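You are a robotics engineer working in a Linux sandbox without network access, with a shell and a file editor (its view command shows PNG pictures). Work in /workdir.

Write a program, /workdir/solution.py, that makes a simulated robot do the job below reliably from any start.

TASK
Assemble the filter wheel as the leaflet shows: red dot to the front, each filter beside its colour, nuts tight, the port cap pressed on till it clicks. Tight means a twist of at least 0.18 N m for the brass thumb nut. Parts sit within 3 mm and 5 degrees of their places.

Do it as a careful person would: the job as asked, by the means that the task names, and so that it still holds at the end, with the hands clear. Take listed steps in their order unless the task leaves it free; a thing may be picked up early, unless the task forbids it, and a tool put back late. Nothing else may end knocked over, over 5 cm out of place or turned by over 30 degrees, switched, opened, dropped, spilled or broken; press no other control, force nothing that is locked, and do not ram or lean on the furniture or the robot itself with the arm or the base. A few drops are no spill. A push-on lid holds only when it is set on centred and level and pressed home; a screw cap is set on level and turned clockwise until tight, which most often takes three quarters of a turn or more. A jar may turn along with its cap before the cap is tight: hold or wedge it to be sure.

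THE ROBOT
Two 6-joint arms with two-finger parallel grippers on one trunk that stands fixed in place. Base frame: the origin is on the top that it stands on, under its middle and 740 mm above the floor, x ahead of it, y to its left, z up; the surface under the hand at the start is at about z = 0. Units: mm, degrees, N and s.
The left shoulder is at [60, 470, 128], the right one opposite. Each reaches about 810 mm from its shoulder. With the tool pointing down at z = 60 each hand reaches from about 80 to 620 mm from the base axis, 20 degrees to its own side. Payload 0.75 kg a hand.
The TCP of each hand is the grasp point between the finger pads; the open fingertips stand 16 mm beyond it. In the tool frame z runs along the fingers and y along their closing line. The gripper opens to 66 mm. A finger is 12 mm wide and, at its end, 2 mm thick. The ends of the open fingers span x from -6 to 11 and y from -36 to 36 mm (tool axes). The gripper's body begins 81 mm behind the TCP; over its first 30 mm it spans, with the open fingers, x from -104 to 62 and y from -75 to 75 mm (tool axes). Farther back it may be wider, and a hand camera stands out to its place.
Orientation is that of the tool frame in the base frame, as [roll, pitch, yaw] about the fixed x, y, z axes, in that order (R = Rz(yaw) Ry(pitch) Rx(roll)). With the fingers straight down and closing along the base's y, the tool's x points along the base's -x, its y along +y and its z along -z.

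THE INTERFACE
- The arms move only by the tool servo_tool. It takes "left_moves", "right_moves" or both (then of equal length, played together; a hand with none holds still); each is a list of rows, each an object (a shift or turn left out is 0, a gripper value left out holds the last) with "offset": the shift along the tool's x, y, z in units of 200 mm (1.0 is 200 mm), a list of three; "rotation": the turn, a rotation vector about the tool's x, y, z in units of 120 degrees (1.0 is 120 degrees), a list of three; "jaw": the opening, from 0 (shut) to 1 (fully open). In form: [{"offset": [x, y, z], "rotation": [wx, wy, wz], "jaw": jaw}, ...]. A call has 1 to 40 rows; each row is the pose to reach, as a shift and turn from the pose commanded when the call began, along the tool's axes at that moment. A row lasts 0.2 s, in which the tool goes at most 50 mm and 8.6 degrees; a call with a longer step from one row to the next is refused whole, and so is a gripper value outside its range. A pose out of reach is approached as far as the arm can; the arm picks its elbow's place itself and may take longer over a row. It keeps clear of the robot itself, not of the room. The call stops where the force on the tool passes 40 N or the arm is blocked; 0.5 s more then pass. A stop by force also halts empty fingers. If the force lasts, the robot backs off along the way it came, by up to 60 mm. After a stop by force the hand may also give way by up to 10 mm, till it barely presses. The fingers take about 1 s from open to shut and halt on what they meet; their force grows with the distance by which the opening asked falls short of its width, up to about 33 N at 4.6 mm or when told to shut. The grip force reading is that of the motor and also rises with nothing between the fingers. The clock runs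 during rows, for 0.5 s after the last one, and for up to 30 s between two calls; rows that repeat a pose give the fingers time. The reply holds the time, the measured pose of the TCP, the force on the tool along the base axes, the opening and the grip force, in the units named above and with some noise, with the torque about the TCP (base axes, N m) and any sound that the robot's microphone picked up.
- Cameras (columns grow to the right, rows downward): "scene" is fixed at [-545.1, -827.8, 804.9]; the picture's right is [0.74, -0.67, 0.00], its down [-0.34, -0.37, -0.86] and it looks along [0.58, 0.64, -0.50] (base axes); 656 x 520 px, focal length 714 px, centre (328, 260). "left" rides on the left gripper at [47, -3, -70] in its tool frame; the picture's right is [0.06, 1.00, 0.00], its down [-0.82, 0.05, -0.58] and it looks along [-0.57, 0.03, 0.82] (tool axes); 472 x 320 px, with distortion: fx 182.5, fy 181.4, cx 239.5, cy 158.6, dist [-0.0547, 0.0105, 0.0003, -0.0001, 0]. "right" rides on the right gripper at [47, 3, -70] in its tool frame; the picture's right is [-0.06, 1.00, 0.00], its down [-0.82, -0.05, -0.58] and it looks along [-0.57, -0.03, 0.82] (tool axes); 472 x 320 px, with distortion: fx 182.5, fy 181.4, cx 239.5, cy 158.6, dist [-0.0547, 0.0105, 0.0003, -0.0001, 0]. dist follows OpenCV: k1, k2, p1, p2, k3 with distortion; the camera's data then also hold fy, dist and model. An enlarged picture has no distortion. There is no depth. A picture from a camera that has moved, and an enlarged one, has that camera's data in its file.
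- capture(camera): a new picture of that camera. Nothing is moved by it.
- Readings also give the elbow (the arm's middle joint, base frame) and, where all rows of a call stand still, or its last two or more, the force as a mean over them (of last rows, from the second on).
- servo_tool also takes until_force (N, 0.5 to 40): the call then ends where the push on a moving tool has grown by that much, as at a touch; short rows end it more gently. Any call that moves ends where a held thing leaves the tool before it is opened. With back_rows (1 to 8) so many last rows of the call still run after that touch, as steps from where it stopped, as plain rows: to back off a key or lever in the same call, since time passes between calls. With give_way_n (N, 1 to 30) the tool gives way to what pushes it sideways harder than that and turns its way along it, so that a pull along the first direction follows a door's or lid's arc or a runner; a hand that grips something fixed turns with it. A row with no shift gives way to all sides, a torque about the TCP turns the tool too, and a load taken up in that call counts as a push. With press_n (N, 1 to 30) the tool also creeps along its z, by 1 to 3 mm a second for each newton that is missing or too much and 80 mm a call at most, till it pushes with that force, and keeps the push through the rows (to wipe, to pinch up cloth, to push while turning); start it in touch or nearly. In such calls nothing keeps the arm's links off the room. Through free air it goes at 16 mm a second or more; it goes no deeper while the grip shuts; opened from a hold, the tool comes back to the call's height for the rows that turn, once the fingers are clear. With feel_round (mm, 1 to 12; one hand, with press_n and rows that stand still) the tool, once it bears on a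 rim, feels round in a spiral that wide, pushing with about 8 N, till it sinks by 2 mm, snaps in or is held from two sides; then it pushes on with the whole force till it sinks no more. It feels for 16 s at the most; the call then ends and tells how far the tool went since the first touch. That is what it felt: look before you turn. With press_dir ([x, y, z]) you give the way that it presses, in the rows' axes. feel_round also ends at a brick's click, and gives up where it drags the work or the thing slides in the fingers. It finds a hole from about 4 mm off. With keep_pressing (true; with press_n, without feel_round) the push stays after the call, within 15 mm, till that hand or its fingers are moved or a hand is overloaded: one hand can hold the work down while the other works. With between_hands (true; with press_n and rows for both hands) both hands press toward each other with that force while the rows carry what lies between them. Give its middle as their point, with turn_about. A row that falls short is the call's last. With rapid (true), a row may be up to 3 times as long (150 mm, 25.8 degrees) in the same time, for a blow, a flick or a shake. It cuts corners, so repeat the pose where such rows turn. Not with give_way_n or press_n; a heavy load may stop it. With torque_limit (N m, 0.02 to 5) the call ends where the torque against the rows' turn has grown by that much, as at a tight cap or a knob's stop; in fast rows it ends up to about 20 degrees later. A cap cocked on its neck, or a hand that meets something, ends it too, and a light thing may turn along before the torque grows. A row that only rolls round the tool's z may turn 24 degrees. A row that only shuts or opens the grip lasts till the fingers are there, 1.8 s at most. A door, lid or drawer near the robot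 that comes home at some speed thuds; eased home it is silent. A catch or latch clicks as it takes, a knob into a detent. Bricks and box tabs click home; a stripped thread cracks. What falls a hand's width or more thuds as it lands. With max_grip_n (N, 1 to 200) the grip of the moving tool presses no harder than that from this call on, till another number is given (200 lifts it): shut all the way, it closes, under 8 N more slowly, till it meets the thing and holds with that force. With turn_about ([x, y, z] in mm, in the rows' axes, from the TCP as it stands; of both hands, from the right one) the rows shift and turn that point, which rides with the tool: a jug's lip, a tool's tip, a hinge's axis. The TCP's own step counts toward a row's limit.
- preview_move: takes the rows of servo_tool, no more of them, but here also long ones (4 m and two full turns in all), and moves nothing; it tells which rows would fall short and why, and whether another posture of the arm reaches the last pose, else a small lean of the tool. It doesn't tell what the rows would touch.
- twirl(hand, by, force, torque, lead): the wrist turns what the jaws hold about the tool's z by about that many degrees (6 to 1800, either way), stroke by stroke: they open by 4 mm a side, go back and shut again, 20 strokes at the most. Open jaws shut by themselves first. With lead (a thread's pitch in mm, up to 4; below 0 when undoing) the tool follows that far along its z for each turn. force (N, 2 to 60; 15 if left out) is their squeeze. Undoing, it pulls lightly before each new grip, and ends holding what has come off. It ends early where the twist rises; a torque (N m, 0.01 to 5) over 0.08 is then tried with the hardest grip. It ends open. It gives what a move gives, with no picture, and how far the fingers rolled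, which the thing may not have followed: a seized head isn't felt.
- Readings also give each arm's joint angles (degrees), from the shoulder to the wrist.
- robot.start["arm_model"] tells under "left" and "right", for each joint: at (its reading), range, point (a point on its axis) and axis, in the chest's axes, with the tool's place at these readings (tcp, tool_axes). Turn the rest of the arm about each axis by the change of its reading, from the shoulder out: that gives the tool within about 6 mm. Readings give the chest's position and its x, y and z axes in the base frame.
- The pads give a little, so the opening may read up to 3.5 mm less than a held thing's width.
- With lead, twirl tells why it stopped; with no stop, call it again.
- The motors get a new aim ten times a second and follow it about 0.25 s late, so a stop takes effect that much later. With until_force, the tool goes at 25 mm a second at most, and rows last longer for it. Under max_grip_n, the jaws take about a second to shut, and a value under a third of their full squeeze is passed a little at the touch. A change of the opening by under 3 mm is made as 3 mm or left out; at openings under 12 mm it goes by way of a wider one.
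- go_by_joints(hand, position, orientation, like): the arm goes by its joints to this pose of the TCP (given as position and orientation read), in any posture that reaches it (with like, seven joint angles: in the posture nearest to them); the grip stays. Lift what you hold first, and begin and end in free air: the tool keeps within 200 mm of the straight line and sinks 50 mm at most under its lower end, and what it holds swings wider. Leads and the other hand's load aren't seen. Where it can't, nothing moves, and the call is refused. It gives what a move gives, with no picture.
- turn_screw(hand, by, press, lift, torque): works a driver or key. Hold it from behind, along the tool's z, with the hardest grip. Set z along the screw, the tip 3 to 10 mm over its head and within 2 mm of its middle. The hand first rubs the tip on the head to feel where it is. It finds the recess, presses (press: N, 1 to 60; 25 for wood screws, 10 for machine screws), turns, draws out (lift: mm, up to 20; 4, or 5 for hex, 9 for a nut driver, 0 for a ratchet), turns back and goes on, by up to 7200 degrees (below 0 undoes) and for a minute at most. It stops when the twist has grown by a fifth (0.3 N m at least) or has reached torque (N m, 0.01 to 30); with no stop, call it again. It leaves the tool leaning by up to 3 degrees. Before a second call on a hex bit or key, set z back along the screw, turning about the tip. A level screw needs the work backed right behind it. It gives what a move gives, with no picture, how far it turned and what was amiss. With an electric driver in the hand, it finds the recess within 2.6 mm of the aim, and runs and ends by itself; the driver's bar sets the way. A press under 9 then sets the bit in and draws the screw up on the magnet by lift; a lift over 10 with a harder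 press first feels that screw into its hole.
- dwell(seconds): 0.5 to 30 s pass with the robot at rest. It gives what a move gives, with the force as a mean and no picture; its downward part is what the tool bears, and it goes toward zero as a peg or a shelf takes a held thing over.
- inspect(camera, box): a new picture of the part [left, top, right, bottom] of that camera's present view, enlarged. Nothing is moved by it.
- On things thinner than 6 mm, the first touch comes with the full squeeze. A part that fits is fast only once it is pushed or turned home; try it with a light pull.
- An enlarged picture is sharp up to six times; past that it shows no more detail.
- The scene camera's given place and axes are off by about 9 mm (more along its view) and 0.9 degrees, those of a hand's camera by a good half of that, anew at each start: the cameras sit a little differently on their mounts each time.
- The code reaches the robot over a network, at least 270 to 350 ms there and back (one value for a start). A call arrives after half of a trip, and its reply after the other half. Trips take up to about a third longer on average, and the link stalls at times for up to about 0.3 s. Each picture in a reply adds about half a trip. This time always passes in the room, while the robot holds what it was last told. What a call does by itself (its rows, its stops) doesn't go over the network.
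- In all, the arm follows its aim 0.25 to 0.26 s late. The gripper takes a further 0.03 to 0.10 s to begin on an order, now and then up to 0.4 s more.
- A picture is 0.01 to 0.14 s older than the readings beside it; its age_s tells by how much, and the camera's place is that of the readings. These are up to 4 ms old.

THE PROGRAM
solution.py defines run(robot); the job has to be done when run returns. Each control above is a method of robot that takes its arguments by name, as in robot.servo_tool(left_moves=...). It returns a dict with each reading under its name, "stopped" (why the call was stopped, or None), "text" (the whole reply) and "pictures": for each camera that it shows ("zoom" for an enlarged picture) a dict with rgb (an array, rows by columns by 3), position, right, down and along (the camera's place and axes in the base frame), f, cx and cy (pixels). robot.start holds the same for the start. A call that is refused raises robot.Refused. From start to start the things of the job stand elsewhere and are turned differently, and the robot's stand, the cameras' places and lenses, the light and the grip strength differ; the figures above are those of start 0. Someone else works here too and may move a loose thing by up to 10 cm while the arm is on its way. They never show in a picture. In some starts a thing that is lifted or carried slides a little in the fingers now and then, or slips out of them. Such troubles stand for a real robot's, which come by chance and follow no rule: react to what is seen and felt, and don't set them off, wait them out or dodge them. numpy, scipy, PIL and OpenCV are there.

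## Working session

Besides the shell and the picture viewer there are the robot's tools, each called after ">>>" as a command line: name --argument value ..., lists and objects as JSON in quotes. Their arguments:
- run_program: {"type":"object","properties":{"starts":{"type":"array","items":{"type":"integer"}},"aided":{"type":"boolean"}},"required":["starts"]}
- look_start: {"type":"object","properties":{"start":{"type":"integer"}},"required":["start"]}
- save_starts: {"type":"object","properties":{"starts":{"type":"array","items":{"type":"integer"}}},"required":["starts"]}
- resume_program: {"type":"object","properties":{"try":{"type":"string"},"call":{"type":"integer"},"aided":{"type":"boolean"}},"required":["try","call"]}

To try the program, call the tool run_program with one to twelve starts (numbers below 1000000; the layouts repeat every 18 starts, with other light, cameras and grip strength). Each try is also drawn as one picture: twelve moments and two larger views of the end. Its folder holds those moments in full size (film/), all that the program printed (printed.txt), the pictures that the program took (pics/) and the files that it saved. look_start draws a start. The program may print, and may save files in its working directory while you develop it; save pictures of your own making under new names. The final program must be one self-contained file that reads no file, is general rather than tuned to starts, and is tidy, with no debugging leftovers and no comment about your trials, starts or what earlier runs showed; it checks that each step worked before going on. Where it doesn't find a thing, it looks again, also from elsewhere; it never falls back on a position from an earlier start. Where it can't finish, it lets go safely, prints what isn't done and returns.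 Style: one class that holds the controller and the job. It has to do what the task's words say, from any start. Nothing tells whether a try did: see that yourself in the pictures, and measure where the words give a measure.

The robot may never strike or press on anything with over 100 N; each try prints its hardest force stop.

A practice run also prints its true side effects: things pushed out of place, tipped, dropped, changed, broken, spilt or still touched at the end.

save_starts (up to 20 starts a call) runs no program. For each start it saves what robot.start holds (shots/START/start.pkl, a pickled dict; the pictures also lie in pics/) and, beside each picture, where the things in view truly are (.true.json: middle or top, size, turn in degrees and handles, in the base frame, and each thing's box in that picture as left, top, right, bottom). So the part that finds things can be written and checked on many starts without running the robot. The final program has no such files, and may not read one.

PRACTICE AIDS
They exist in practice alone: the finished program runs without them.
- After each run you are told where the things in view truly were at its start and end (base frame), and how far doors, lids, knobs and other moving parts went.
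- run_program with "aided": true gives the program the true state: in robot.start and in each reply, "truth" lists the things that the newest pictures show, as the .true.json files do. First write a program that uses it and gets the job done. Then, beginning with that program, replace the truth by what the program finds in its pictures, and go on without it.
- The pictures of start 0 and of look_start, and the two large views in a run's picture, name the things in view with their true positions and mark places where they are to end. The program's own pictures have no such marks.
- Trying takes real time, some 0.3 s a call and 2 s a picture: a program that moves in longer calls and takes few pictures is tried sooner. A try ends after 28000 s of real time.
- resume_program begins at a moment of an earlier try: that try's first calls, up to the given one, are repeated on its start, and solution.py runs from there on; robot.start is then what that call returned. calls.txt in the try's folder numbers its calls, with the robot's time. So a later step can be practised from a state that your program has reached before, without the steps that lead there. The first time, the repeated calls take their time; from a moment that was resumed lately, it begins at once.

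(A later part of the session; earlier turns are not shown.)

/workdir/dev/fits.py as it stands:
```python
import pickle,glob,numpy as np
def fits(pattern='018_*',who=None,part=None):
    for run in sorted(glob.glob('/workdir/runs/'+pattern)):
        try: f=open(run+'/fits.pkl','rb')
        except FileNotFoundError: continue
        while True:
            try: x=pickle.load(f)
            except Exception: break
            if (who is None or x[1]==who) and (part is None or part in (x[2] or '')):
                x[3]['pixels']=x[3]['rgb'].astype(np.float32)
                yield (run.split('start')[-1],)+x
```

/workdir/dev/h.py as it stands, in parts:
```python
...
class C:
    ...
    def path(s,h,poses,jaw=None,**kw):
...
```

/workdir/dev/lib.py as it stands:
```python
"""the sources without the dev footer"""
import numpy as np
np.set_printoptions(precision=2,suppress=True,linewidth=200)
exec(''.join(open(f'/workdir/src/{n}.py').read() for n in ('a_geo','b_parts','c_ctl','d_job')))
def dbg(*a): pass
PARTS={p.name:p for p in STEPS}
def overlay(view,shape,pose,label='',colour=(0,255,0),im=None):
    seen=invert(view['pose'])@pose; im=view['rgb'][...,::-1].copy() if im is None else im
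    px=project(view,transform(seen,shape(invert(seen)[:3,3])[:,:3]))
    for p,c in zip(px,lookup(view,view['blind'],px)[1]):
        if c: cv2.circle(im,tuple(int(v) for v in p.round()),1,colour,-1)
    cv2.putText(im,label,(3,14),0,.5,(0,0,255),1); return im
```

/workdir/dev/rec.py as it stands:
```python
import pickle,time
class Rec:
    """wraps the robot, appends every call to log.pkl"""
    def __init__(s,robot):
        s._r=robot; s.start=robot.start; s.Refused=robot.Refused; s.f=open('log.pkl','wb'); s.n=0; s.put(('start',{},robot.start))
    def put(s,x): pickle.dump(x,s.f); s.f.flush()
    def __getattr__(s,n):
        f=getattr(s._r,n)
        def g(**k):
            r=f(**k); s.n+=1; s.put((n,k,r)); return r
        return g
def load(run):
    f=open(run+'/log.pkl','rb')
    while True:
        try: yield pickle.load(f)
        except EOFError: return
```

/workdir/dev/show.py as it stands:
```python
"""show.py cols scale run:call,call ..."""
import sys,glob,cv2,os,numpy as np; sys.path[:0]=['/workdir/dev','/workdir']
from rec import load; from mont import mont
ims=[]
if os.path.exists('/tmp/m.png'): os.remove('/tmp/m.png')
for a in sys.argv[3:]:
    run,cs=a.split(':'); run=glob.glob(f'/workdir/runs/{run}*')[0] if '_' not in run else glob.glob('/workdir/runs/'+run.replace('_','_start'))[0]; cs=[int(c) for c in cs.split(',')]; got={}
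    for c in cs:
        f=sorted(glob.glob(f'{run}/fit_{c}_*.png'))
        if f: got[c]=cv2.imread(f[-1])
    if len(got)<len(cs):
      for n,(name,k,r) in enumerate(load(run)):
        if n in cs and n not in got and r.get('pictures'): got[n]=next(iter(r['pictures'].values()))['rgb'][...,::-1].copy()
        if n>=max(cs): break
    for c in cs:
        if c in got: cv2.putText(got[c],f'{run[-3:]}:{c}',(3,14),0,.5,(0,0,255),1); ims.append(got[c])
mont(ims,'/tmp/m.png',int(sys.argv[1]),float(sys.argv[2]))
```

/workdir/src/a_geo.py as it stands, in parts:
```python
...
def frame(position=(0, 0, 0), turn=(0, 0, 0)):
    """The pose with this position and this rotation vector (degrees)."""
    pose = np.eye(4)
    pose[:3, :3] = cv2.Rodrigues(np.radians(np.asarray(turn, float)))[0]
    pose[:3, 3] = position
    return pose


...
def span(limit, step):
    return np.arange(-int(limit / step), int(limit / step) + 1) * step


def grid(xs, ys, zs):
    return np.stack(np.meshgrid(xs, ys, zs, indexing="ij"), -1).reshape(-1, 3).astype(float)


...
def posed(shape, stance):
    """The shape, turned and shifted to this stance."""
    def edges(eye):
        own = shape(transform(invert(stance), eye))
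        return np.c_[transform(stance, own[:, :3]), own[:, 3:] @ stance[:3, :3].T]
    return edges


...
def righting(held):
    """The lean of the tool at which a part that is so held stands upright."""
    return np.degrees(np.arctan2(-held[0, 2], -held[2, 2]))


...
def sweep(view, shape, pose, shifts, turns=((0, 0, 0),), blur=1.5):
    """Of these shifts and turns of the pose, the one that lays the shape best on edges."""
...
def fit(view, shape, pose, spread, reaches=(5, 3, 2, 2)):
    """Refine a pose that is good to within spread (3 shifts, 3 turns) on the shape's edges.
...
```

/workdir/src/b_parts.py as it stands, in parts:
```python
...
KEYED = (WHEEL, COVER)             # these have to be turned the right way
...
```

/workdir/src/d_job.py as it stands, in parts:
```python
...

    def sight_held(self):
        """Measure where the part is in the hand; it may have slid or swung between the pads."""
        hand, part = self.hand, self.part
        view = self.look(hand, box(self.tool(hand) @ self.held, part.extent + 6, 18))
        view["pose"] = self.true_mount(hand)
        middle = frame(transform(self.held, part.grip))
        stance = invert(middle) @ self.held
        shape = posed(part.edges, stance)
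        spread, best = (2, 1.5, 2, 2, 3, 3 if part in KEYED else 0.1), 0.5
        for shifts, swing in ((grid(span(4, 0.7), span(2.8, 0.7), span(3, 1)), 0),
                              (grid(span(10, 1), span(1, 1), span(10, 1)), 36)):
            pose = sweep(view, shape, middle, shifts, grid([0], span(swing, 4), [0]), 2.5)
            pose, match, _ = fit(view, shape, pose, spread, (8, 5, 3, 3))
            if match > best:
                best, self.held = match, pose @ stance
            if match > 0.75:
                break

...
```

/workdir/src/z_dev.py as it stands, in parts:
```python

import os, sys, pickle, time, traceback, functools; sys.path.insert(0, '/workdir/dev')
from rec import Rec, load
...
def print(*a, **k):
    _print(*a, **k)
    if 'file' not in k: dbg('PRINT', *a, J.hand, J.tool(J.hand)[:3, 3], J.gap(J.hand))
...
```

```bash
cd /workdir && awk -F'[][ ]' '($2>600 && $2<680) || ($2>1114 && $2<1170)|| ($2>1240 && $2<1475)' runs/021_start114/dbg.txt | cut -c1-130 | sed 's/stopped in row.*/STOP/' | grep "roll\|arrive"
```

```text
[607 t950] arrive 2 [ 0.81 -0.85 -1.24]
[610 t960] roll 300 299 0.02 25.00 [248.21  36.35  86.84] 
[614 t973] roll 300 299 0.07 24.60 [248.71  36.15  86.64] 
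[618 t986] roll 300 299 0.08 24.60 [248.61  36.24  86.74] 
[622 t1001] roll 300 300 0.04 25.00 [248.81  36.25  86.14] 
[626 t1014] roll 300 299 0.04 24.60 [248.81  36.05  86.44] 
[630 t1029] roll 300 300 0.06 25.00 [248.71  36.14  86.14] 
[634 t1044] roll 300 299 0.05 25.00 [248.81  36.15  85.94] 
[638 t1053] roll 300 67 -0.12 24.60 [249.73  36.36  86.14] STOP
[642 t1059] roll 9 7 0.17 24.60 [248.52  36.26  85.82] 
[643 t1061] roll 9 9 0.11 25.00 [248.62  36.27  85.83] 
[644 t1062] roll 9 9 0.16 24.60 [248.62  36.16  85.84] 
[645 t1064] roll 9 8 0.21 25.00 [248.42  35.37  86.24] 
[649 t1070] roll 9 8 0.12 24.60 [248.61  35.66  86.14] 
[650 t1071] roll 9 9 0.14 25.00 [248.51  35.55  86.14] 
[651 t1073] roll 9 9 0.14 24.60 [248.61  35.76  86.24] 
[652 t1074] roll 9 8 0.23 25.00 [248.32  35.47  85.94] 
[656 t1080] roll 300 11 -0.14 25.00 [248.92  36.36  86.23] STOP
[660 t1085] roll 9 8 0.13 25.00 [248.82  36.36  86.02] 
[661 t1086] roll 9 9 0.15 24.60 [248.83  36.27  86.03] 
[662 t1088] roll 9 10 0.11 24.60 [248.93  36.37  86.02] 
[663 t1090] roll 9 8 0.28 25.00 [248.42  35.36  86.14] 
[667 t1095] roll 9 8 0.13 24.60 [248.71  35.56  86.14] 
[668 t1096] roll 9 9 0.15 24.60 [248.71  35.56  86.14] 
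[669 t1098] roll 9 10 0.08 24.60 [248.72  35.86  86.12] 
[670 t1100] roll 9 8 0.28 25.00 [248.42  35.36  86.24] 
[1119 t1507] arrive 2 [-0.13 -0.34 -0.97]
[1122 t1517] roll 300 299 0.01 24.60 [249.3  -88.83  87.33] 
[1126 t1530] roll 300 299 0.00 24.60 [249.29 -88.83  86.63] 
[1130 t1544] roll 300 299 0.03 25.00 [249.28 -88.73  86.34] 
[1134 t1558] roll 300 300 0.00 24.60 [249.27 -88.63  86.14] 
[1138 t1572] roll 300 299 0.01 25.00 [249.49 -89.05  86.  ] 
[1142 t1585] roll 300 300 0.02 24.60 [249.5  -89.15  86.1 ] 
[1146 t1599] roll 300 299 -0.01 24.60 [249.48 -88.83  85.83] 
[1150 t1608] roll 300 94 -0.17 24.60 [248.94 -88.04  86.32] STOP
[1154 t1614] roll 9 8 0.23 24.60 [249.63 -88.02  86.16] 
[1155 t1616] roll 9 10 0.12 24.60 [249.54 -88.24  86.13] 
[1156 t1618] roll 9 8 0.20 24.60 [249.94 -88.12  86.16] 
[1157 t1620] roll 9 9 0.22 25.00 [251.15 -88.44  86.16] 
[1161 t1625] roll 9 7 0.27 24.60 [249.94 -88.22  86.26] 
[1162 t1626] roll 9 10 0.11 24.60 [249.65 -88.43  86.24] 
[1163 t1628] roll 9 8 0.22 24.60 [250.04 -88.32  86.16] 
[1164 t1630] roll 9 9 0.24 25.00 [251.34 -88.32  85.99] 
[1246 t1739] arrive 3 [ 0.82 -0.05 -1.19]
[1249 t1748] roll 300 300 0.00 24.60 [378.75 -26.21  87.09] 
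[1253 t1756] arrive 2 [-1.08  1.1   1.03]
[1256 t1767] roll 300 300 0.02 24.60 [378.62 -25.27  86.62] 
[1260 t1781] roll 300 299 -0.01 24.60 [378.57 -27.01  86.19] 
[1265 t1791] arrive 3 [-0.14 -0.35 -0.63]
[1268 t1800] roll 300 299 0.06 24.60 [378.35 -26.31  87.43] 
[1272 t1808] arrive 2 [-0.03  0.44  0.01]
[1275 t1817] roll 300 299 0.06 24.60 [378.83 -25.67  86.11] 
[1279 t1830] roll 300 300 0.03 24.60 [378.75 -26.49  85.49] 
[1283 t1844] roll 300 299 0.02 24.60 [378.63 -25.88  85.42] 
[1287 t1854] roll 300 104 -0.16 25.00 [378.51 -25.06  84.93] STOP
[1291 t1860] roll 9 8 0.10 24.60 [379.12 -25.35  84.96] 
[1292 t1862] roll 9 8 0.23 24.60 [378.93 -25.44  85.06] 
[1293 t1863] roll 9 9 0.24 25.00 [380.33 -25.64  85.01] 
[1294 t1865] roll 9 9 0.13 24.60 [382.46 -26.64  85.34] 
[1303 t1877] arrive 7 [-0.08  0.    1.44]
[1306 t1881] roll 9 8 0.13 24.60 [376.73 -26.12  83.91] 
[1307 t1882] roll 9 9 0.21 24.60 [375.74 -26.13  84.19] 
[1308 t1884] roll 9 9 0.19 25.00 [375.02 -25.62  84.08] 
[1309 t1886] roll 9 10 0.09 25.00 [374.2  -24.71  84.26] 
[1316 t1895] arrive 5 [-0.53 -0.2   0.35]
[1319 t1899] roll 300 2 -0.10 24.60 [378.03 -25.92  85.44] STOP
[1323 t1904] roll 9 8 0.12 25.00 [376.74 -26.23  85.62] 
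[1324 t1906] roll 9 9 0.16 25.00 [376.53 -25.92  85.53] 
[1325 t1907] roll 9 9 0.18 25.00 [376.22 -25.4   85.54] 
[1326 t1909] roll 9 9 0.12 25.00 [376.31 -25.12  85.51] 
[1330 t1914] roll 9 8 0.12 24.60 [377.13 -25.92  85.11] 
[1331 t1916] roll 9 9 0.15 24.60 [376.43 -25.81  85.13] 
[1332 t1918] roll 9 9 0.19 25.00 [376.12 -25.5   85.14] 
[1333 t1920] roll 9 10 0.11 25.00 [375.41 -25.    85.23] 
[1337 t1925] roll 300 2 -0.11 25.00 [376.74 -26.34  85.19] STOP
[1341 t1930] roll 9 8 0.15 25.00 [376.84 -26.12  85.03] 
[1342 t1932] roll 9 9 0.14 25.00 [375.73 -25.83  85.28] 
[1343 t1933] roll 9 9 0.16 25.00 [375.52 -25.41  85.31] 
[1344 t1935] roll 9 10 0.02 25.00 [374.81 -25.01  85.3 ] 
[1348 t1941] roll 9 8 0.20 25.00 [376.54 -26.45  83.97] 
[1349 t1942] roll 9 9 0.18 24.60 [376.43 -26.15  83.97] 
[1350 t1944] roll 9 9 0.19 25.00 [375.72 -25.63  84.28] 
[1351 t1946] roll 9 10 0.10 25.00 [375.1  -25.01  84.  ] 
[1355 t1951] arrive 2 [ 0.12  0.33 -0.81]
[1358 t1954] roll 300 2 -0.13 24.60 [378.33 -25.94  85.97] STOP
[1362 t1960] roll 9 8 0.15 25.00 [377.04 -26.04  85.16] 
[1363 t1961] roll 9 9 0.16 24.60 [376.63 -25.83  85.17] 
[1364 t1963] roll 9 9 0.14 25.00 [376.42 -25.53  85.27] 
[1365 t1964] roll 9 9 0.14 25.00 [376.01 -25.11  85.3 ] 
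[1369 t1970] roll 9 8 0.14 25.00 [377.33 -25.93  85.18] 
[1370 t1972] roll 9 9 0.18 24.60 [376.73 -25.73  85.17] 
[1371 t1973] roll 9 9 0.22 25.00 [376.92 -25.53  85.07] 
[1372 t1975] roll 9 9 0.08 25.00 [376.21 -25.12  85.36] 
[1376 t1980] roll 300 2 -0.10 24.60 [377.93 -25.94  85.07] STOP
[1380 t1985] roll 9 8 0.19 24.60 [377.24 -26.26  84.45] 
[1381 t1987] roll 9 10 0.15 24.60 [376.33 -25.95  84.42] 
[1382 t1989] roll 9 8 0.24 25.00 [376.12 -25.53  84.44] 
[1383 t1990] roll 9 10 0.14 25.00 [375.51 -25.02  84.63] 
[1405 t2019] arrive 3 [-0.5  -0.21  0.55]
[1408 t2022] roll 300 3 -0.12 24.60 [376.83 -26.15  82.85] STOP
[1412 t2028] arrive 2 [-0.7   0.02  0.1 ]
[1415 t2031] roll 9 8 0.16 24.60 [376.85 -26.13  85.85] 
[1416 t2033] roll 9 9 0.18 24.60 [376.34 -25.92  85.85] 
[1417 t2035] roll 9 8 0.28 25.00 [376.33 -25.61  86.07] 
[1418 t2036] roll 9 10 0.14 25.00 [375.72 -25.09  86.09] 
[1422 t2042] roll 9 8 0.18 24.60 [376.25 -26.33  85.93] 
[1423 t2043] roll 9 9 0.10 24.60 [376.55 -26.01  85.99] 
[1424 t2045] roll 9 9 0.20 25.00 [375.63 -25.51  86.25] 
[1425 t2047] roll 9 10 0.14 25.00 [375.72 -24.99  86.19] 
[1430 t2053] arrive 3 [ 0.52  0.22 -1.3 ]
[1433 t2056] roll 300 3 -0.10 24.60 [378.44 -25.82  87.03] STOP
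[1437 t2062] roll 9 7 0.17 24.60 [378.24 -25.89  86.87] 
[1438 t2063] roll 9 10 0.07 24.60 [376.54 -25.91  86.73] 
[1439 t2065] roll 9 8 0.23 25.00 [376.73 -25.6   86.73] 
[1440 t2067] roll 9 9 0.12 25.00 [375.62 -25.2   86.74] 
[1444 t2073] roll 9 8 0.15 24.60 [377.24 -26.01  86.42] 
[1445 t2074] roll 9 9 0.13 24.60 [377.33 -25.7   86.43] 
[1446 t2076] roll 9 8 0.20 25.00 [377.73 -25.48  86.56] 
[1447 t2078] roll 9 10 0.12 25.00 [377.72 -25.28  86.26] 
[1451 t2083] roll 300 4 -0.14 25.00 [376.14 -26.46  83.93] STOP
[1455 t2088] roll 9 8 0.19 24.60 [376.94 -26.22  84.21] 
[1456 t2090] roll 9 9 0.07 24.60 [376.53 -26.02  84.21] 
[1457 t2091] roll 9 8 0.22 25.00 [376.23 -25.7   84.24] 
[1458 t2093] roll 9 10 0.13 25.00 [375.61 -25.1   84.33] 
[1462 t2098] arrive 2 [0.59 0.04 0.05]
[1465 t2102] roll 9 7 0.20 24.60 [378.23 -25.8   86.16] 
[1466 t2104] roll 9 10 0.10 24.60 [377.93 -25.7   86.15] 
[1467 t2106] roll 9 8 0.28 25.00 [378.93 -25.57  86.22] 
[1468 t2107] roll 9 10 0.11 25.00 [381.15 -26.27  86.16] 
```

```bash
cd /workdir && cut -c1-170 runs/021_start117/dbg.txt | grep -v "roll 300\|roll 9 \|arrive 2" | head -300
```

```text
[0 t0] ==== finding the base
[29 t58] survey
[54 t98] calib right True 9 [ 309.  -128.2   26.3   -0.3    0. ] [-0.01  0.14  0.18 -1.46 -0.5   0.05 -2.1  -0.79 -0.36  0.3  -0.07  0.33]
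[80 t146] calib left True 17 [ 306.8 -126.3   26.3   -0.1    0. ] [ 0.03 -0.11 -0.25  0.33 -0.48  1.19  2.82  1.05  3.82  0.17 -0.09 -0.3 ]
[95 t146] previews 15 left [ 231.4  103.6   29.  -105.   180. ]
[99 t158] examine cover left [232. 106.] [0.59, 0.91] [228.1  65.3  -0.  -94.7   0.2]
[99 t158] ==== fitting the bush
[107 t174] examine bush right [130. -56.] [0.97] [128.1 -57.    1.1   0.    0.1]
[118 t192] picked right [130.5 -56.4  19.8  15.  180. ] 20.30 grip 32.90
[121 t196] held [0.98] [ 0.19 -0.04 -0.46] lean 0.25 0.11 [ 3.53 -0.06 18.69]
[122 t196] carrier base [0.88] [-0.45  0.41 -0.24  0.07] 0.01
[124 t201] line 1 [-1.09  0.07 -9.22  0.12 -0.77 -0.05]
[131 t211] lower True 7 [-0.47  0.1   0.1  -0.14  0.73 -0.16] [-0.6  0.2  5. ] 
[136 t217] check [1.0] [ 0.26  0.06  0.35 -0.12  0.18  0.  ]
[136 t217] ==== fitting the wheel
[143 t225] examine wheel right [ 220. -314.] [0.97] [ 219.8 -315.1   -0.    38.8    0.2]
[154 t244] picked right [ 222.3 -314.4   27.5   15.   180. ] 25.30 grip 33.50
[157 t248] held [0.95] [-0.04  0.03  0.69] lean -0.09 -0.00 [ 1.05 -0.02 27.71]
[158 t248] carrier base [0.78] [-0.11 -0.39 -0.03  0.24] 0.25
[163 t263] line 4 [-0.23  0.17 -6.82 -0.85 -0.07  0.09]
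[168 t270] lower True 5 [-0.01 -0.08 -0.01 -0.16  0.27 -0.12] [1.5 1.9 1.6] 
[173 t276] check [0.93] [ 0.26 -0.01  0.13 -0.08  0.16 -0.02]
[173 t276] ==== turning the wheel
[178 t284] carrier base [0.81] [ 0.34  0.38 -0.04 -0.25] 0.01
[179 t284] carrier wheel [0.93] [-0.19  0.19 -0.13 -0.  ] 0.23
[180 t284] ==== fitting the red cell
[186 t291] examine red cell right [ 190. -192.] [0.96] [ 189.6 -190.2   -0.4   -0.     0.1]
[193 t302] picked right [ 191.8 -189.    23.8   30.   180. ] 23.90 grip 33.30
[196 t306] held [0.86] [ 0.51 -0.03 -0.14] lean -0.08 2.00 [ 2.92 -0.03 24.15]
[197 t306] carrier wheel [0.91] [-0.07  0.27  0.17  0.1 ] 0.33
[199 t311] line 1 [-1.23 -0.72 -8.87  0.45 -1.34 -0.02]
[201 t314] lower True 2 [ 0.15  0.1   0.6   0.13  0.15 -0.05] [0.2 0.1 2.8] 
[206 t320] check [0.9] [-0.24 -1.36 -0.11 -0.47  0.62  0.  ]
[206 t320] ==== fitting the orange cell
[212 t327] examine orange cell right [ 368. -328.] [0.96] [ 367.6 -329.1   -1.5    0.     0.2]
[223 t348] picked right [ 369.4 -330.8   22.7  -45.   180. ] 23.90 grip 33.30
[226 t351] held [0.94] [ 0.22 -0.11  0.03] lean -0.08 0.01 [ 1.9  -0.19 23.26]
[227 t351] carrier wheel [0.85] [ 0.17 -0.21 -0.29  1.42] 1.75
[229 t356] line 1 [ 0.16  1.74 -8.66 -1.35  0.01  0.31]
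[231 t359] lower True 2 [ 0.32  0.69  0.94 -0.15  0.04  0.25] [0.2 0.4 7.1] 
[236 t366] check [0.98] [-0.06  0.91 -0.06  0.38  0.86 -0.  ]
[236 t366] ==== fitting the yellow cell
[242 t374] examine yellow cell right [ 558. -404.] [0.99] [ 558.1 -404.8   -2.4    0.     0.2]
[249 t385] picked right [ 559.9 -406.5   21.8  -45.   180. ] 23.80 grip 33.50
[252 t390] held [0.8] [ 0.33 -0.18  0.38] lean -0.07 1.64 [ 2.57 -0.21 23.15]
[253 t390] carrier wheel [0.91] [ 0.28 -0.14 -0.09 -0.92] 0.83
[258 t405] line 4 [-0.61  0.88 -7.62 -0.89 -0.61  0.15]
[260 t408] lower True 2 [-0.45  0.46  0.98 -0.21  0.01  0.02] [-0.8 -0.4  4.4] 
[265 t414] check [0.98] [ 0.6   0.32  0.11 -0.3   0.93  0.  ]
[265 t414] ==== fitting the green cell
[271 t421] examine green cell right [ 484. -382.] [0.93] [ 484.4 -383.    -2.2    0.     0.2]
[278 t433] picked right [ 485.6 -385.1   22.   -60.   180. ] 23.80 grip 33.50
[281 t440] held [0.87] [ 0.64 -0.18  0.33] lean -0.18 1.44 [ 2.66 -0.23 23.72]
[282 t440] carrier wheel [0.89] [ 0.05  0.42 -0.22  1.36] 2.18
[287 t454] line 4 [-1.73 -0.21 -9.12  0.48 -1.02 -0.14]
[289 t458] lower True 2 [-0.78  0.    0.39  0.06  0.28 -0.14] [0.5 0.9 3.7] 
[294 t463] check [0.94] [ 0.64  0.44 -0.52 -0.06  0.34 -0.  ]
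[294 t463] ==== fitting the teal cell
[300 t470] examine teal cell right [ 432. -152.] [0.93] [ 430.8 -151.    -1.6    0.     0.2]
[311 t489] picked right [ 429.6 -148.8   22.6  120.   180. ] 23.80 grip 33.40
[314 t494] held [0.84] [-0.63 -0.24 -0.53] lean 0.05 1.53 [ 1.87 -0.18 22.84]
[315 t494] carrier wheel [0.85] [-0.3  -0.17  0.26  1.7 ] 3.88
[318 t502] line 2 [-1.03  0.05 -8.82  0.03 -1.2  -0.23]
[321 t507] lower True 3 [-0.81  1.2  -1.5   0.01 -0.69 -0.45] [-2.2 -0.6 13.6] 
[326 t513] check [0.99] [-0.44  1.04 -0.95  0.29 -0.49  0.  ]
[326 t513] ==== fitting the blue cell
[337 t513] previews 11 right [ 187.3 -464.    23.2   -0.   166. ]
[342 t525] examine blue cell right [ 182. -464.] [0.99] [ 181.3 -466.3   -1.4    0.     0.3]
[350 t525] previews 8 right [ 186.7 -466.2   21.9   -0.   166. ]
[356 t538] picked right [ 186.7 -466.2   21.9   -0.   166. ] 23.80 grip 33.10
[359 t545] held [0.97] [ 0.1  -0.08 -0.37] lean -13.75 -13.85 [-0.15 -0.06 24.36]
[360 t545] carrier wheel [0.87] [-0.3   0.16  0.05  1.46] 5.35
[362 t549] line 1 [ 1.27 -0.16 -5.17  0.32 -0.2   0.1 ]
[364 t552] lower True 2 [-0.5   0.37  0.49 -0.13 -0.01 -0.14] [0.4 0.9 4.4] 
[369 t558] check [0.9] [-1.24  0.28 -2.52 -0.68  0.76 -0.  ]
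[369 t558] ==== fitting the purple cell
[375 t567] examine purple cell right [ 434. -274.] [0.96] [ 434.  -272.3   -1.4    0.     0.1]
[386 t585] picked right [ 436.5 -272.3   22.8   -0.   180. ] 23.80 grip 33.30
[389 t589] held [0.93] [-0.13 -0.14  0.33] lean -0.15 -0.10 [ 1.99 -0.18 25.45]
[390 t589] carrier wheel [0.92] [ 0.2  -0.27  0.27  0.11] 5.46
[394 t600] line 3 [-0.88  0.31 -6.05 -0.34 -0.99  0.09]
[396 t604] lower True 2 [-0.29  0.33  0.57 -0.06 -0.38  0.07] [-0.2  1.1  4.2] 
[401 t609] check [0.93] [ 0.35  0.02 -0.36 -0.03  0.3   0.  ]
[401 t609] ==== fitting the grey cell
[407 t616] examine grey cell right [436.   2.] [0.85] [436.6   3.1  -0.6   0.    0.2]
[414 t626] arrive 5 [0.21 0.15 0.89]
[417 t631] picked right [437.1   4.1  23.8  60.  173. ] 23.90 grip 32.70
[420 t635] held [0.85] [-0.29 -0.04 -0.16] lean 6.94 8.31 [ 3.42 -0.06 23.06]
[421 t635] carrier wheel [0.86] [-0.04  0.34  0.26 -0.42] 5.04
[423 t639] line 1 [ -2.42   0.76 -10.26  -0.56  -1.05   0.07]
[425 t643] lower True 2 [-0.16  0.24  0.01  0.07 -0.34 -0.26] [0.8 0.1 2.8] 
[430 t648] check [0.99] [ 0.69  0.38 -0.54  0.44  0.26 -0.  ]
[430 t648] ==== turning the wheel
[435 t653] carrier base [0.81] [0.12 0.16 0.11 0.01] 0.02
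[436 t653] carrier wheel [0.84] [ 0.14 -0.37 -0.32 -0.87] 4.17
[443 t663] roll 4 4 0.04 24.90 [ 309.16 -123.22   64.47] 
[452 t674] carrier base [0.82] [-0.   -0.25  0.12 -0.02] -0.00
[453 t674] carrier wheel [0.87] [-0.08 -0.12  0.08 -3.6 ] 0.57
[454 t674] ==== fitting the cover
[460 t682] examine cover right [232. 106.] [0.33, 0.88] [227.1  65.9   1.  -95.    0.2]
[471 t704] picked right [227.3  58.4  30.  -75.  180. ] 29.10 grip 33.10
[473 t708] held [0.92] [-0.21 -0.11 -0.06] lean 0.40 0.48 [ 7.7   1.7  29.18]
[474 t708] carrier base [0.66, 0.66] [ 0.28 -0.29 -0.17 -0.05] -0.05
[478 t719] line 3 [-0.07 -0.08 -9.22 -0.78 -0.65 -0.2 ]
[483 t727] lower True 5 [ 0.08 -0.18 -0.76 -0.2   0.27 -0.27] [0.7 1.4 8.2] 
[488 t733] check [0.92] [ 0.43 -0.27  0.48  0.08  0.    0.31]
[488 t733] ==== fitting the left nut
[494 t743] examine left nut left [380.  44.] [0.91, 0.52] [380.1  45.    1.3   0.    0.1]
[505 t762] picked left [382.6  45.   21.3  -0.  180. ] 24.50 grip 32.80
[507 t766] held [0.87] [-0.48 -0.07  0.49] lean -0.03 0.21 [ 1.56 -0.06 18.63]
[508 t766] carrier base [0.93] [ 0.15  0.04 -0.05 -0.  ] -0.06
[515 t786] line 6 [ -0.1   -0.37 -14.06   0.09  -1.22  -0.04]
[518 t791] lower True 3 [ 0.7  -0.12 -6.89  0.07 -0.52 -0.16] [  4.6 -13.8   2. ] 
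[523 t797] check [0.93] [-0.48  0.15  6.47  0.08 -0.6   0.  ]
[537 t826] arrive 4 [0.09 0.07 0.92]
[553 t872] arrive 3 [-0.36 -1.17  1.12]
[565 t897] arrive 7 [-0.33 -1.07  1.52]
[573 t910] arrive 3 [ 0.42 -0.3   0.52]
[587 t931] arrive 6 [-0.19 -0.29  1.12]
[610 t979] arrive 4 [ 0.35 -0.59 -0.58]
[624 t1001] arrive 6 [-0.34 -0.05  1.31]
[635 t1016] check [0.92] [-0.44 -0.22  1.18 -0.66  0.52 -0.  ]
[635 t1016] ==== fitting the right nut
[640 t1022] examine right nut left [358. 144.] [0.95, 0.46] [356.  147.4   1.6   0.    0.1]
[647 t1034] picked left [358.4 146.7  21.6 -15.  180. ] 24.50 grip 32.80
[648 t1034] held [0.82] [-0.89 -0.13  0.76] lean -0.04 0.29 [ 1.91 -0.11 20.84]
[648 t1034] free [293.   28.2  20.9 -62.2 179.7]
[694 t1047] previews 39 left [ 290.7   28.4   20.  -120.   180. ]
[700 t1070] examine right nut left [291.95  30.53] [0.95, 0.49] [291.4  30.7   1.    0.    0.4]
[738 t1070] previews 38 left [ 290.1   28.5   21.  -120.   180. ]
[744 t1094] picked left [ 290.1   28.5   21.  -120.   180. ] 24.50 grip 33.20
[745 t1094] held [0.87] [ 0.06 -0.14  0.5 ] lean 0.42 0.43 [ 2.92 -0.17 19.83]
[745 t1094] free [293.4  27.4  19.8 -62.2 179.6]
[792 t1108] previews 40 None None
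[801 t1139] round [293.12  29.86] [array([342., -20.])]
[841 t1139] previews 40 None None
[859 t1139] previews 18 left [382.2  42.8  20.  -30.  180. ]
[862 t1167] examine right nut left [380.  44.] [] None
[893 t1236] survey
[895 t1236] previews 2 right [294.5  28.   20.   -0.  180. ]
[899 t1244] examine right nut right [292.  28.] [0.8, 0.38] [291.8  29.3   0.    0.    0.2]
[908 t1262] arrive 3 [0.01 0.49 1.48]
[911 t1266] picked right [290.   31.1  20.  135.  180. ] 24.70 grip 33.30
[913 t1270] held [0.9] [-1.15 -0.13  0.03] lean -0.15 -0.11 [ 1.   -0.13 16.76]
[914 t1270] carrier base [0.76] [-0.37  0.22  0.23  0.01] -0.05
[916 t1275] line 1 [ -0.93   0.48 -10.2   -0.25  -1.44   0.07]
[919 t1280] lower True 3 [-0.22  0.16 -6.51 -0.37  0.27 -0.24] [-2.6 -1.5 14.3] 
[924 t1285] check [0.92] [ 0.29 -0.22  6.11 -1.04 -0.08  0.  ]
[985 t1436] check [0.85] [ 0.21 -0.06  2.11  0.35  0.15 -0.  ]
[985 t1436] ==== fitting the back nut
[989 t1442] examine back nut right [292.  28.] [] None
[999 t1464] round [292.  28.] [array([342., -20.]), array([216., -68.])]
[1039 t1464] previews 40 None None
[1045 t1490] examine back nut right [216. -68.] [0.28, 0.37, 0.39, 0.8, 0.27, 0.38, 0.41] [244.5 -63.3  66.1 -26.8   2.8]
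[1055 t1510] PRINT fitting the back nut: it has slipped out of the fingers right [246.58 -62.04 131.12] 0.00
[1062 t1517] examine back nut right [244.93 -62.93] [0.81, 0.45] [244.4 -64.2  67.4   0.    0.2]
[1070 t1533] PRINT fitting the back nut: it has slipped out of the fingers right [242.68 -62.83 129.45] 0.00
[1080 t1546] examine back nut right [243.18 -64.6 ] [0.81, 0.38] [245.2 -64.2  65.7   0.    0.1]
[1086 t1555] arrive 4 [ 0.39 -0.16 -1.35]
[1088 t1559] PRINT fitting the back nut: it has slipped out of the fingers right [246.45 -63.12 105.35] 0.00
[1093 t1563] previews 2 right [244.9 -60.7  85.   75.  180. ]
[1096 t1568] examine back nut right [244.3  -63.07] [0.52, 0.66, 0.4, 0.36, 0.34, 0.36, 0.3] [243.9 -53.5  14.   -0.  179.9]
[1104 t1591] PRINT fitting the back nut: the fingers have not got it right [238.32 -47.1   19.99] 33.80
[1117 t1612] examine back nut right [243.93 -53.53] [0.88, 0.41] [245.1 -64.1  66.7  -0.    0.3]
[1126 t1630] arrive 5 [-0.26  0.35 -1.02]
[1129 t1635] PRINT fitting the back nut: it has slipped out of the fingers right [242.69 -64.81 131.38] 0.00
[1139 t1650] examine back nut right [245.44 -64.71] [0.86, 0.45] [245.1 -64.1  65.7   0.    0. ]
[1147 t1665] PRINT fitting the back nut: it has slipped out of the fingers right [244.39 -61.12 130.14] 0.00
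[1154 t1674] examine back nut right [244.04 -62.33] [0.85, 0.48] [244.5 -64.   67.4   0.    0.1]
[1163 t1693] PRINT fitting the back nut: it has slipped out of the fingers right [242.08 -63.11 129.87] 0.00
[1168 t1698] previews 2 right [246.4 -66.4  85.  -30.  180. ]
[1172 t1706] examine back nut right [244.2  -65.12] [0.91, 0.46] [244.5 -64.   67.4  -0.    0.2]
[1179 t1718] PRINT fitting the back nut: it has slipped out of the fingers right [247.28 -65.15 128.46] 0.00
[1186 t1726] examine back nut right [245.02 -63.81] [0.9, 0.41] [244.6 -64.2  66.5   0.    0.1]
[1193 t1737] PRINT fitting the back nut: it has slipped out of the fingers right [244.1  -65.85 131.64] 0.00
[1198 t1741] previews 2 right [243.6 -61.4  85.   75.  180. ]
[1204 t1753] examine back nut right [242.94 -63.8 ] [0.86, 0.39] [245.3 -64.   65.4   0.    0.2]
[1206 t1753] previews 2 right [247.8 -64.1  85.4  -0.  180. ]
[1212 t1764] PRINT fitting the back nut: it has slipped out of the fingers right [246.19 -64.16 131.61] 0.00
[1218 t1769] previews 3 right [245.2 -61.7  85.   75.  180. ]
[1221 t1774] examine back nut right [244.53 -64.12] [0.5, 0.65, 0.47, 0.33, 0.33, 0.34, 0.34] [244.5 -51.   14.1  -0.  180. ]
[1228 t1793] PRINT fitting the back nut: the fingers have not got it right [235.58 -42.62  15.06] 34.00
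[1237 t1807] examine back nut right [244.45 -51.  ] [0.89, 0.45] [245.  -63.9  67.8  -0.    0.1]
[1242 t1815] arrive 3 [ 0.61 -0.31  0.36]
[1245 t1820] PRINT fitting the back nut: it has slipped out of the fingers right [242.79 -63.82 133.75] 0.00
[1255 t1832] examine back nut right [244.53 -62.69] [0.5, 0.39, 0.3, 0.38, 0.36, 0.24, 0.25] None
[1262 t1847] round [244.53 -62.69] [array([342., -18.]), array([266., -34.])]
[1267 t1852] examine back nut right [342. -18.] [0.82, 0.43] [341.2 -17.8   0.6  -0.    0.4]
[1274 t1864] picked right [341.2 -20.3  20.6 -90.  180. ] 24.50 grip 33.40
[1277 t1870] held [0.89] [ 0.27 -0.03  0.9 ] lean 0.29 0.82 [ 2.53 -0.08 18.89]
[1278 t1870] carrier base [0.76] [-0.28 -0.19 -0.66 -0.03] -0.08
[1281 t1878] line 2 [-0.43  0.4  -8.98 -0.1  -1.02  0.04]
[1284 t1883] lower True 3 [-0.17  0.16 -6.83 -0.11 -0.22  0.12] [ 0.3 -1.6 12.5] 
[1289 t1888] check [0.93] [ 0.23 -0.34  7.9  -0.34 -1.47 -0.  ]
[1291 t1891] carrier base [0.62, 0.49] [ 0.24 -0.45  0.29 -0.04] -0.12
[1292 t1891] check [0.85] [ 0.03 -0.08  7.44 -1.2  -0.54 -0.  ]
[1356 t2046] check [0.84] [ 0.17  0.21  2.02 -0.33 -0.12 -0.  ]
[1356 t2046] ==== fitting the port cap
[1363 t2061] examine port cap left [420. 128.] [0.97, 0.56] [420.3 128.7   0.2  -0.    0.1]
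[1374 t2081] picked left [422.5 130.   19.7  30.  180. ] 32.50 grip 33.10
[1375 t2081] held [0.88] [-0.38 -0.11 -0.76] lean -0.23 3.99 [ 1.56 -0.11 17.55]
[1375 t2081] free [292.5  29.2  18.4 -62.2 176. ]
[1419 t2096] previews 37 left [ 290.6   26.4   19.5 -120.   180. ]
[1425 t2117] examine port cap left [291.83  28.58] [0.97, 0.57] [291.7  28.4  -0.7  -0.    0. ]
[1461 t2117] previews 36 left [ 290.4   26.3   18.8 -120.   180. ]
[1467 t2141] picked left [ 290.4   26.3   18.8 -120.   180. ] 32.30 grip 32.60
[1468 t2141] held [1.0] [ 0.26 -0.15 -0.16] lean -0.00 -0.26 [ 3.87 -0.17 19.45]
[1468 t2141] free [294.   25.9  19.5 -62.2 179.7]
[1515 t2154] previews 40 None None
[1524 t2185] round [292.07  28.  ] [array([290.,  28.]), array([254., -94.])]
[1564 t2185] previews 40 None None
[1572 t2214] examine port cap right [254. -94.] [0.57, 0.47, 0.38, 0.49, 0.39, 0.33, 0.48] None
[1577 t2227] examine port cap left [420. 128.] [] None
[1604 t2282] survey
[1609 t2289] examine port cap right [290.  28.] [1.0, 0.59] [291.1  28.4  -0.5  -0.    0.1]
[1616 t2300] picked right [292.9  30.2  19.   45.  180. ] 32.30 grip 33.20
[1619 t2304] held [0.88] [ 0.69  0.01 -0.84] lean -0.07 4.52 [ 2.41  0.03 16.59]
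[1620 t2304] carrier cover [0.86] [-0.39  0.81  0.6  -0.57] -0.31
[1622 t2308] line 1 [-1.22 -0.37 -9.53 -0.13 -1.23  0.21]
[1624 t2312] lower True 2 [-0.75  0.51 -2.46  0.03 -0.04  0.03] [-0.3 -0.5  2.4] 
[1629 t2318] check [0.95] [-0.03  0.09  0.09  0.2   0.37 -0.  ]
[1633 t2325] cmd {'press_n': 12} [ 266.22 -123.27   97.33] [-3.4 -5.7 13.7] heard: snap
[1636 t2329] check [0.95] [ 0.07 -0.26 -0.92 -0.15  0.33  0.  ]
[1636 t2329] PRINT The filter wheel is assembled. right [ 268.11 -123.94  137.56] 65.90
```

```bash
cd /workdir && python3 dev/show.py 3 1.0 021_114:262,294,434,537,222,147 021_117:1375,1468,1619
```

```text
(no output)
```

View /tmp/m.png

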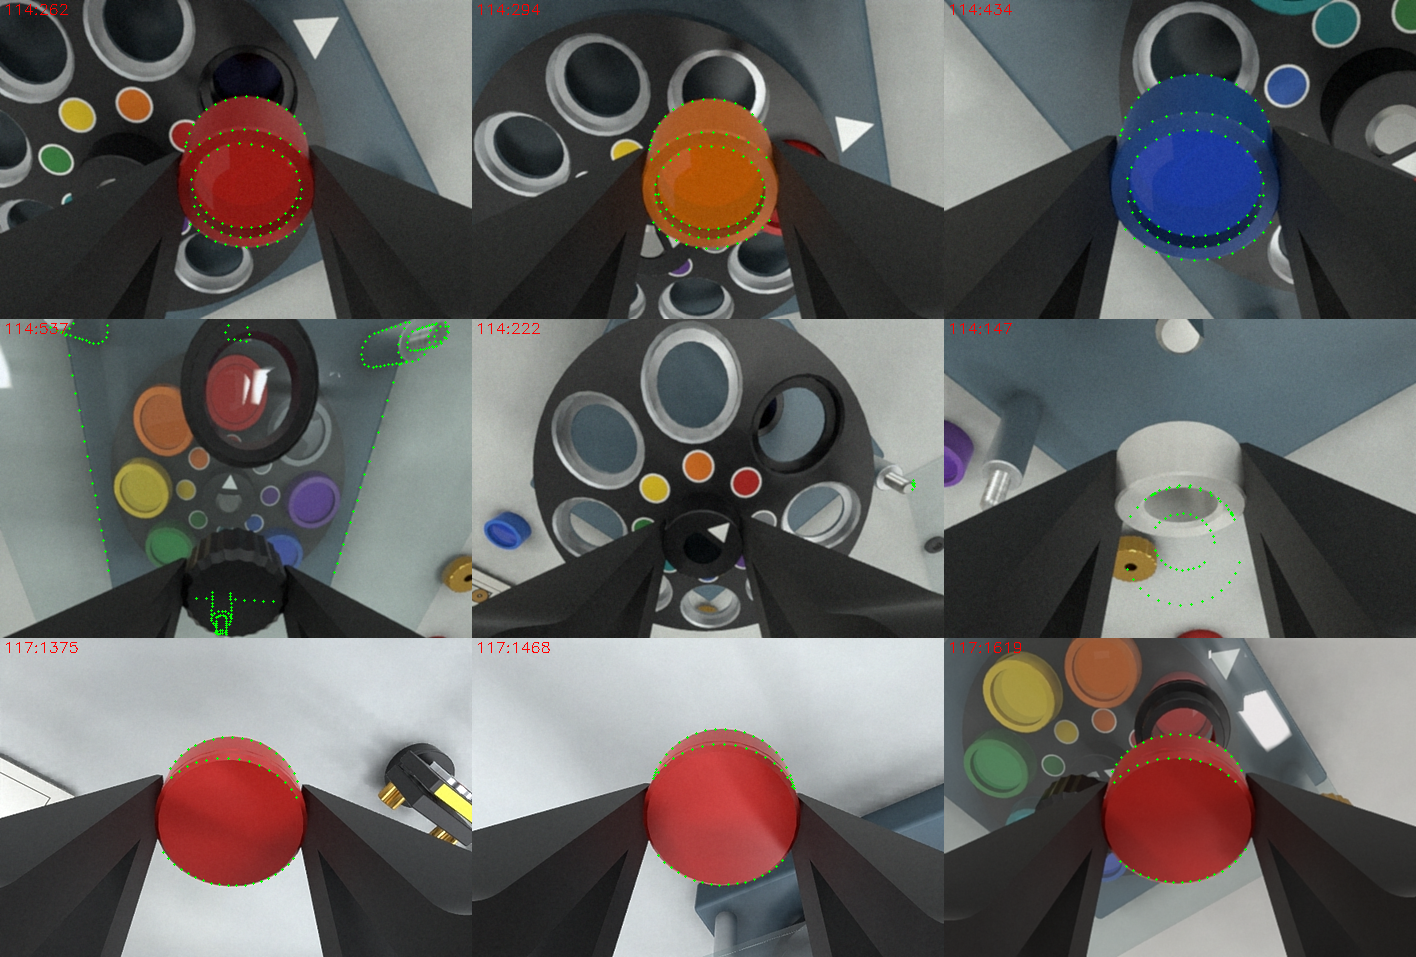

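```bash
cd /workdir && cat > /tmp/t4.py <<'E'
import sys,os; sys.path[:0]=['/workdir/dev']
exec(open('/workdir/dev/lib.py').read())
from fits import fits
import time
for run,n,w,name,view,guess,out,loc in fits('021*','sight_held'):
    part=PARTS[name]; middle,stance=loc['middle'],loc['stance']; shape=posed(part.edges,stance); res=[]; t=time.time()
    for swing,doubt,sp in ((0,4,0.2),(0,4,3),(10,8,3),(-10,8,3),(20,8,3),(-20,8,3),(32,8,3),(-32,8,3)):
        pose=sweep(view,shape,middle@frame(turn=(0,swing,0)),grid(span(doubt,doubt/6),span(2,1),span(doubt,doubt/4)),blur=2.5)
        pose,m,_=fit(view,shape,pose,(2,1.5,2,sp,sp,3 if part in KEYED else .1),(8,5,3,3))
        res.append(f"{m:.2f}@{righting(pose@stance)-righting(middle@stance):5.1f}")
        if swing==0: res[-1]+=str((pose@stance)[[0,2],3].round(1))
    print(run,n,name[:8].ljust(8),*res,round(time.time()-t,1))
E
python3 /tmp/t4.py
```

```text
114 107 bush     0.93@ -0.0[ 2.4 18.7] 0.93@ -0.0[ 2.4 18.8] 0.49@  8.1 0.91@ -0.2 0.62@ 16.4 0.51@-22.4 0.38@ 32.3 0.44@-33.8 0.2
114 120 bush     0.56@  0.1[ 0.3 21.8] 0.93@  6.2[ 3.2 18.2] 0.93@  6.5 0.59@ -5.5 0.58@ 17.7 0.56@-20.5 0.42@ 31.7 0.42@-34.6 0.2
114 136 bush     0.51@  0.1[ 0.6 22. ] 0.93@  5.7[ 3.9 17.7] 0.67@ 13.6 0.39@-11.6 0.77@ 16.6 0.43@-21.1 0.47@ 31.3 0.41@-33.8 0.2
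114 147 bush     0.36@  0.0[ 0.2 25.1] 0.40@  2.7[ 1.1 23.9] 0.47@ 15.9 0.41@ -6.7 0.77@ 22.8 0.28@-15.8 0.53@ 30.9 0.31@-35.0 0.2
114 171 bush     1.00@ -0.0[ 2.2 18.7] 1.00@ -0.0[ 2.2 18.7] 0.61@ 15.2 0.98@ -0.3 0.63@ 17.3 0.51@-23.7 0.46@ 36.0 0.44@-31.0 0.2
114 183 bush     0.46@  0.0[ 1.7 19.9] 1.00@  8.1[ 2.9 18.4] 1.00@  8.2 0.42@-15.6 0.77@ 18.9 0.66@-22.2 0.59@ 30.4 0.48@-31.9 0.2
114 221 wheel    0.95@  0.0[ 2.2 27.9] 0.96@  0.0[ 2.2 27.9] 0.79@  4.5 0.57@ -3.5 0.54@ 15.2 0.59@-18.1 0.35@ 31.3 0.51@-28.5 0.4
114 262 red cell 0.91@  0.1[ 2.8 25. ] 0.85@  1.8[ 2.9 25.1] 0.68@  8.7 0.52@ -8.3 0.47@ 14.6 0.64@-19.2 0.33@ 32.9 0.46@-33.8 0.2
114 294 orange c 0.92@  0.1[ 1.8 24.3] 0.88@  2.0[ 2.  24.4] 0.71@  9.2 0.63@ -8.2 0.49@ 17.8 0.57@-19.6 0.39@ 29.4 0.35@-32.1 0.2
114 324 yellow c 0.94@  0.1[ 2.4 25.1] 0.85@  2.0[ 2.5 25.2] 0.71@  9.2 0.64@ -8.1 0.52@ 14.5 0.64@-18.9 0.38@ 34.4 0.41@-35.7 0.2
114 358 green ce 0.94@  0.0[ 2.9 23.1] 0.85@  2.1[ 3.  23.2] 0.71@  9.1 0.68@ -8.1 0.45@ 16.1 0.52@-20.2 0.34@ 32.3 0.51@-34.2 0.2
114 389 teal cel 0.87@ -0.0[ 1.7 22.7] 0.82@  2.0[ 1.7 23. ] 0.59@  9.3 0.49@ -8.2 0.36@ 17.7 0.53@-24.1 0.37@ 31.4 0.44@-25.0 0.3
114 434 blue cel 0.91@  0.0[ 2.2 23.5] 0.92@  0.1[ 2.2 23.5] 0.61@  9.1 0.92@ -0.1 0.39@ 19.4 0.56@-20.0 0.33@ 33.1 0.40@-22.4 0.2
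114 471 purple c 0.84@  0.1[ 2.8 23.2] 0.73@  1.1[ 2.9 23.2] 0.69@  9.8 0.48@-14.9 0.42@ 16.1 0.59@-20.9 0.25@ 30.5 0.47@-31.4 0.2
114 498 grey cel 0.86@  0.0[ 2.3 25.1] 0.87@  1.9[ 2.4 25.3] 0.69@  8.8 0.66@ -8.6 0.69@  9.4 0.47@-22.6 0.32@ 35.4 0.42@-31.3 0.2
114 536 cover    0.81@ -0.1[ 7.6 29.6] 0.81@ -0.1[ 7.6 29.6] 0.31@  7.7 0.34@ -9.3 0.37@ 19.4 0.32@-21.1 0.30@ 33.2 0.29@-30.5 0.4
114 591 left nut 0.82@  0.0[ 1.6 20.8] 0.85@  0.3[ 1.7 20.7] 0.30@ 13.0 0.66@ -5.0 0.36@ 20.9 0.49@-23.4 0.35@ 31.3 0.56@-27.3 0.2
114 689 right nu 0.79@ -0.0[ 1.5 17. ] 0.82@ -0.2[ 1.5 17. ] 0.28@ 12.2 0.63@ -7.5 0.33@ 21.3 0.40@-19.3 0.31@ 32.3 0.62@-30.1 0.2
114 779 right nu 0.89@  0.0[ 1.8 20. ] 0.89@  0.5[ 2.  19.9] 0.86@  0.8 0.58@ -8.3 0.33@ 21.5 0.42@-21.3 0.33@ 31.1 0.33@-31.4 0.2
114 935 right nu 0.84@  0.0[ 1.8 21. ] 0.79@  0.6[ 2.  20.9] 0.44@  3.8 0.59@ -5.9 0.37@ 22.1 0.59@-21.6 0.42@ 30.0 0.55@-27.1 0.2
114 1027 right nu 0.89@  0.0[ 2.1 20.5] 0.87@  0.5[ 2.3 20.4] 0.84@  0.9 0.52@ -9.0 0.42@ 21.8 0.49@-23.3 0.36@ 30.6 0.57@-26.2 0.2
114 1102 right nu 0.82@  0.1[ 2.8 19.5] 0.84@  0.7[ 3.  19.4] 0.87@  1.6 0.68@ -7.4 0.37@ 21.4 0.65@-20.1 0.29@ 32.4 0.59@-32.2 0.2
114 1227 back nut 0.84@  0.1[ 3.6 20.7] 0.85@  0.8[ 3.8 20.6] 0.81@  1.5 0.55@-10.7 0.31@ 18.8 0.48@-19.7 0.36@ 31.3 0.58@-22.6 0.2
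114 1493 port cap 0.98@  0.1[ 2.6 17.2] 0.96@  0.4[ 2.8 17. ] 0.75@  6.0 0.80@ -3.6 0.52@ 15.3 0.86@-21.8 0.23@ 32.7 0.76@-31.7 0.2
117 121 bush     0.98@ -0.0[ 3.6 18.6] 0.98@ -0.1[ 3.6 18.7] 0.62@ 15.5 0.98@ -0.3 0.62@ 16.3 0.38@-22.6 0.39@ 30.4 0.56@-38.9 0.2
117 157 wheel    0.95@  0.0[ 1.1 27.7] 0.95@  0.1[ 1.  27.7] 0.75@  6.5 0.93@ -0.0 0.49@ 19.5 0.50@-18.3 0.33@ 28.9 0.45@-30.5 0.3
117 196 red cell 0.89@  0.0[ 2.9 23.9] 0.86@  2.1[ 2.9 24.1] 0.67@ 10.8 0.54@ -6.4 0.64@ 11.3 0.37@-24.3 0.38@ 33.6 0.40@-31.9 0.2
117 226 orange c 0.94@  0.0[ 1.9 23.3] 0.94@  0.1[ 1.9 23.3] 0.64@  9.0 0.59@ -6.1 0.59@ 12.9 0.66@-19.3 0.44@ 33.6 0.35@-29.0 0.2
117 252 yellow c 0.89@ -0.0[ 2.5 23. ] 0.78@  1.7[ 2.6 23.2] 0.61@  9.1 0.61@ -8.5 0.56@ 13.4 0.63@-18.6 0.35@ 34.8 0.28@-33.9 0.2
117 281 green ce 0.95@  0.0[ 2.6 23.6] 0.86@  1.8[ 2.7 23.7] 0.71@  9.5 0.84@ -0.5 0.53@ 13.9 0.52@-22.5 0.31@ 31.5 0.51@-32.2 0.2
117 314 teal cel 0.95@ -0.1[ 1.9 22.5] 0.84@  1.4[ 1.9 22.8] 0.68@  8.7 0.51@ -7.7 0.60@ 13.2 0.59@-23.6 0.30@ 36.2 0.50@-32.8 0.2
117 359 blue cel 0.97@ -0.0[-0.1 24.3] 0.97@ -0.1[-0.1 24.4] 0.71@ 10.8 0.76@ -7.1 0.52@ 17.6 0.57@-23.6 0.50@ 19.0 0.51@-26.5 0.2
117 389 purple c 0.93@  0.0[ 2.  25.4] 0.93@  0.1[ 2.  25.4] 0.60@  9.5 0.63@-10.9 0.37@ 18.1 0.34@-21.7 0.29@ 30.7 0.31@-32.0 0.2
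117 420 grey cel 0.85@  0.0[ 3.3 23.1] 0.85@  1.4[ 3.4 23. ] 0.54@ 10.9 0.86@  1.2 0.42@ 19.5 0.61@-25.8 0.44@ 33.2 0.36@-30.7 0.2
117 473 cover    0.91@  0.0[ 7.7 29.2] 0.91@  0.1[ 7.7 29.2] 0.48@  5.8 0.40@-12.7 0.44@ 19.4 0.52@-15.3 0.30@ 35.6 0.44@-28.6 0.4
117 507 left nut 0.88@  0.0[ 1.5 18.7] 0.85@  0.2[ 1.6 18.6] 0.82@  1.0 0.60@-10.0 0.27@ 23.5 0.53@-21.0 0.43@ 33.0 0.51@-16.8 0.3
117 648 right nu 0.79@  0.0[ 1.9 20.8] 0.79@  0.3[ 1.9 20.9] 0.81@  0.9 0.58@-13.0 0.39@ 20.6 0.60@-17.5 0.42@ 31.4 0.40@-32.1 0.2
117 745 right nu 0.84@  0.0[ 3.  19.7] 0.85@ -0.1[ 3.  19.7] 0.82@  1.0 0.65@-11.1 0.49@ 13.9 0.67@-18.2 0.18@ 32.2 0.50@-30.7 0.2
117 913 right nu 0.92@  0.0[ 1.  16.7] 0.92@  0.1[ 1.1 16.7] 0.92@  0.6 0.67@ -6.7 0.24@ 22.9 0.67@-22.7 0.24@ 33.7 0.59@-30.6 0.2
117 1277 back nut 0.85@  0.0[ 2.3 19. ] 0.87@  0.5[ 2.5 18.9] 0.62@  7.6 0.58@ -5.0 0.36@ 18.3 0.52@-19.5 0.32@ 33.0 0.50@-32.1 0.2
117 1375 port cap 0.98@ -0.0[ 1.1 18.2] 0.88@  3.8[ 1.5 17.7] 0.90@  5.6 0.86@-15.8 0.54@ 17.8 0.79@-20.4 0.29@ 31.0 0.77@-31.6 0.2
117 1468 port cap 1.00@ -0.1[ 3.9 19.4] 1.00@ -0.3[ 3.9 19.4] 0.98@ -0.0 0.87@-14.3 0.63@ 14.8 0.81@-20.8 0.34@ 27.9 0.78@-31.1 0.2
117 1619 port cap 0.88@ -0.0[ 1.8 17.4] 0.79@  2.0[ 2.1 17. ] 0.86@  5.6 0.91@-17.3 0.67@ 15.4 0.90@-18.1 0.31@ 31.3 0.76@-32.0 0.2
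```

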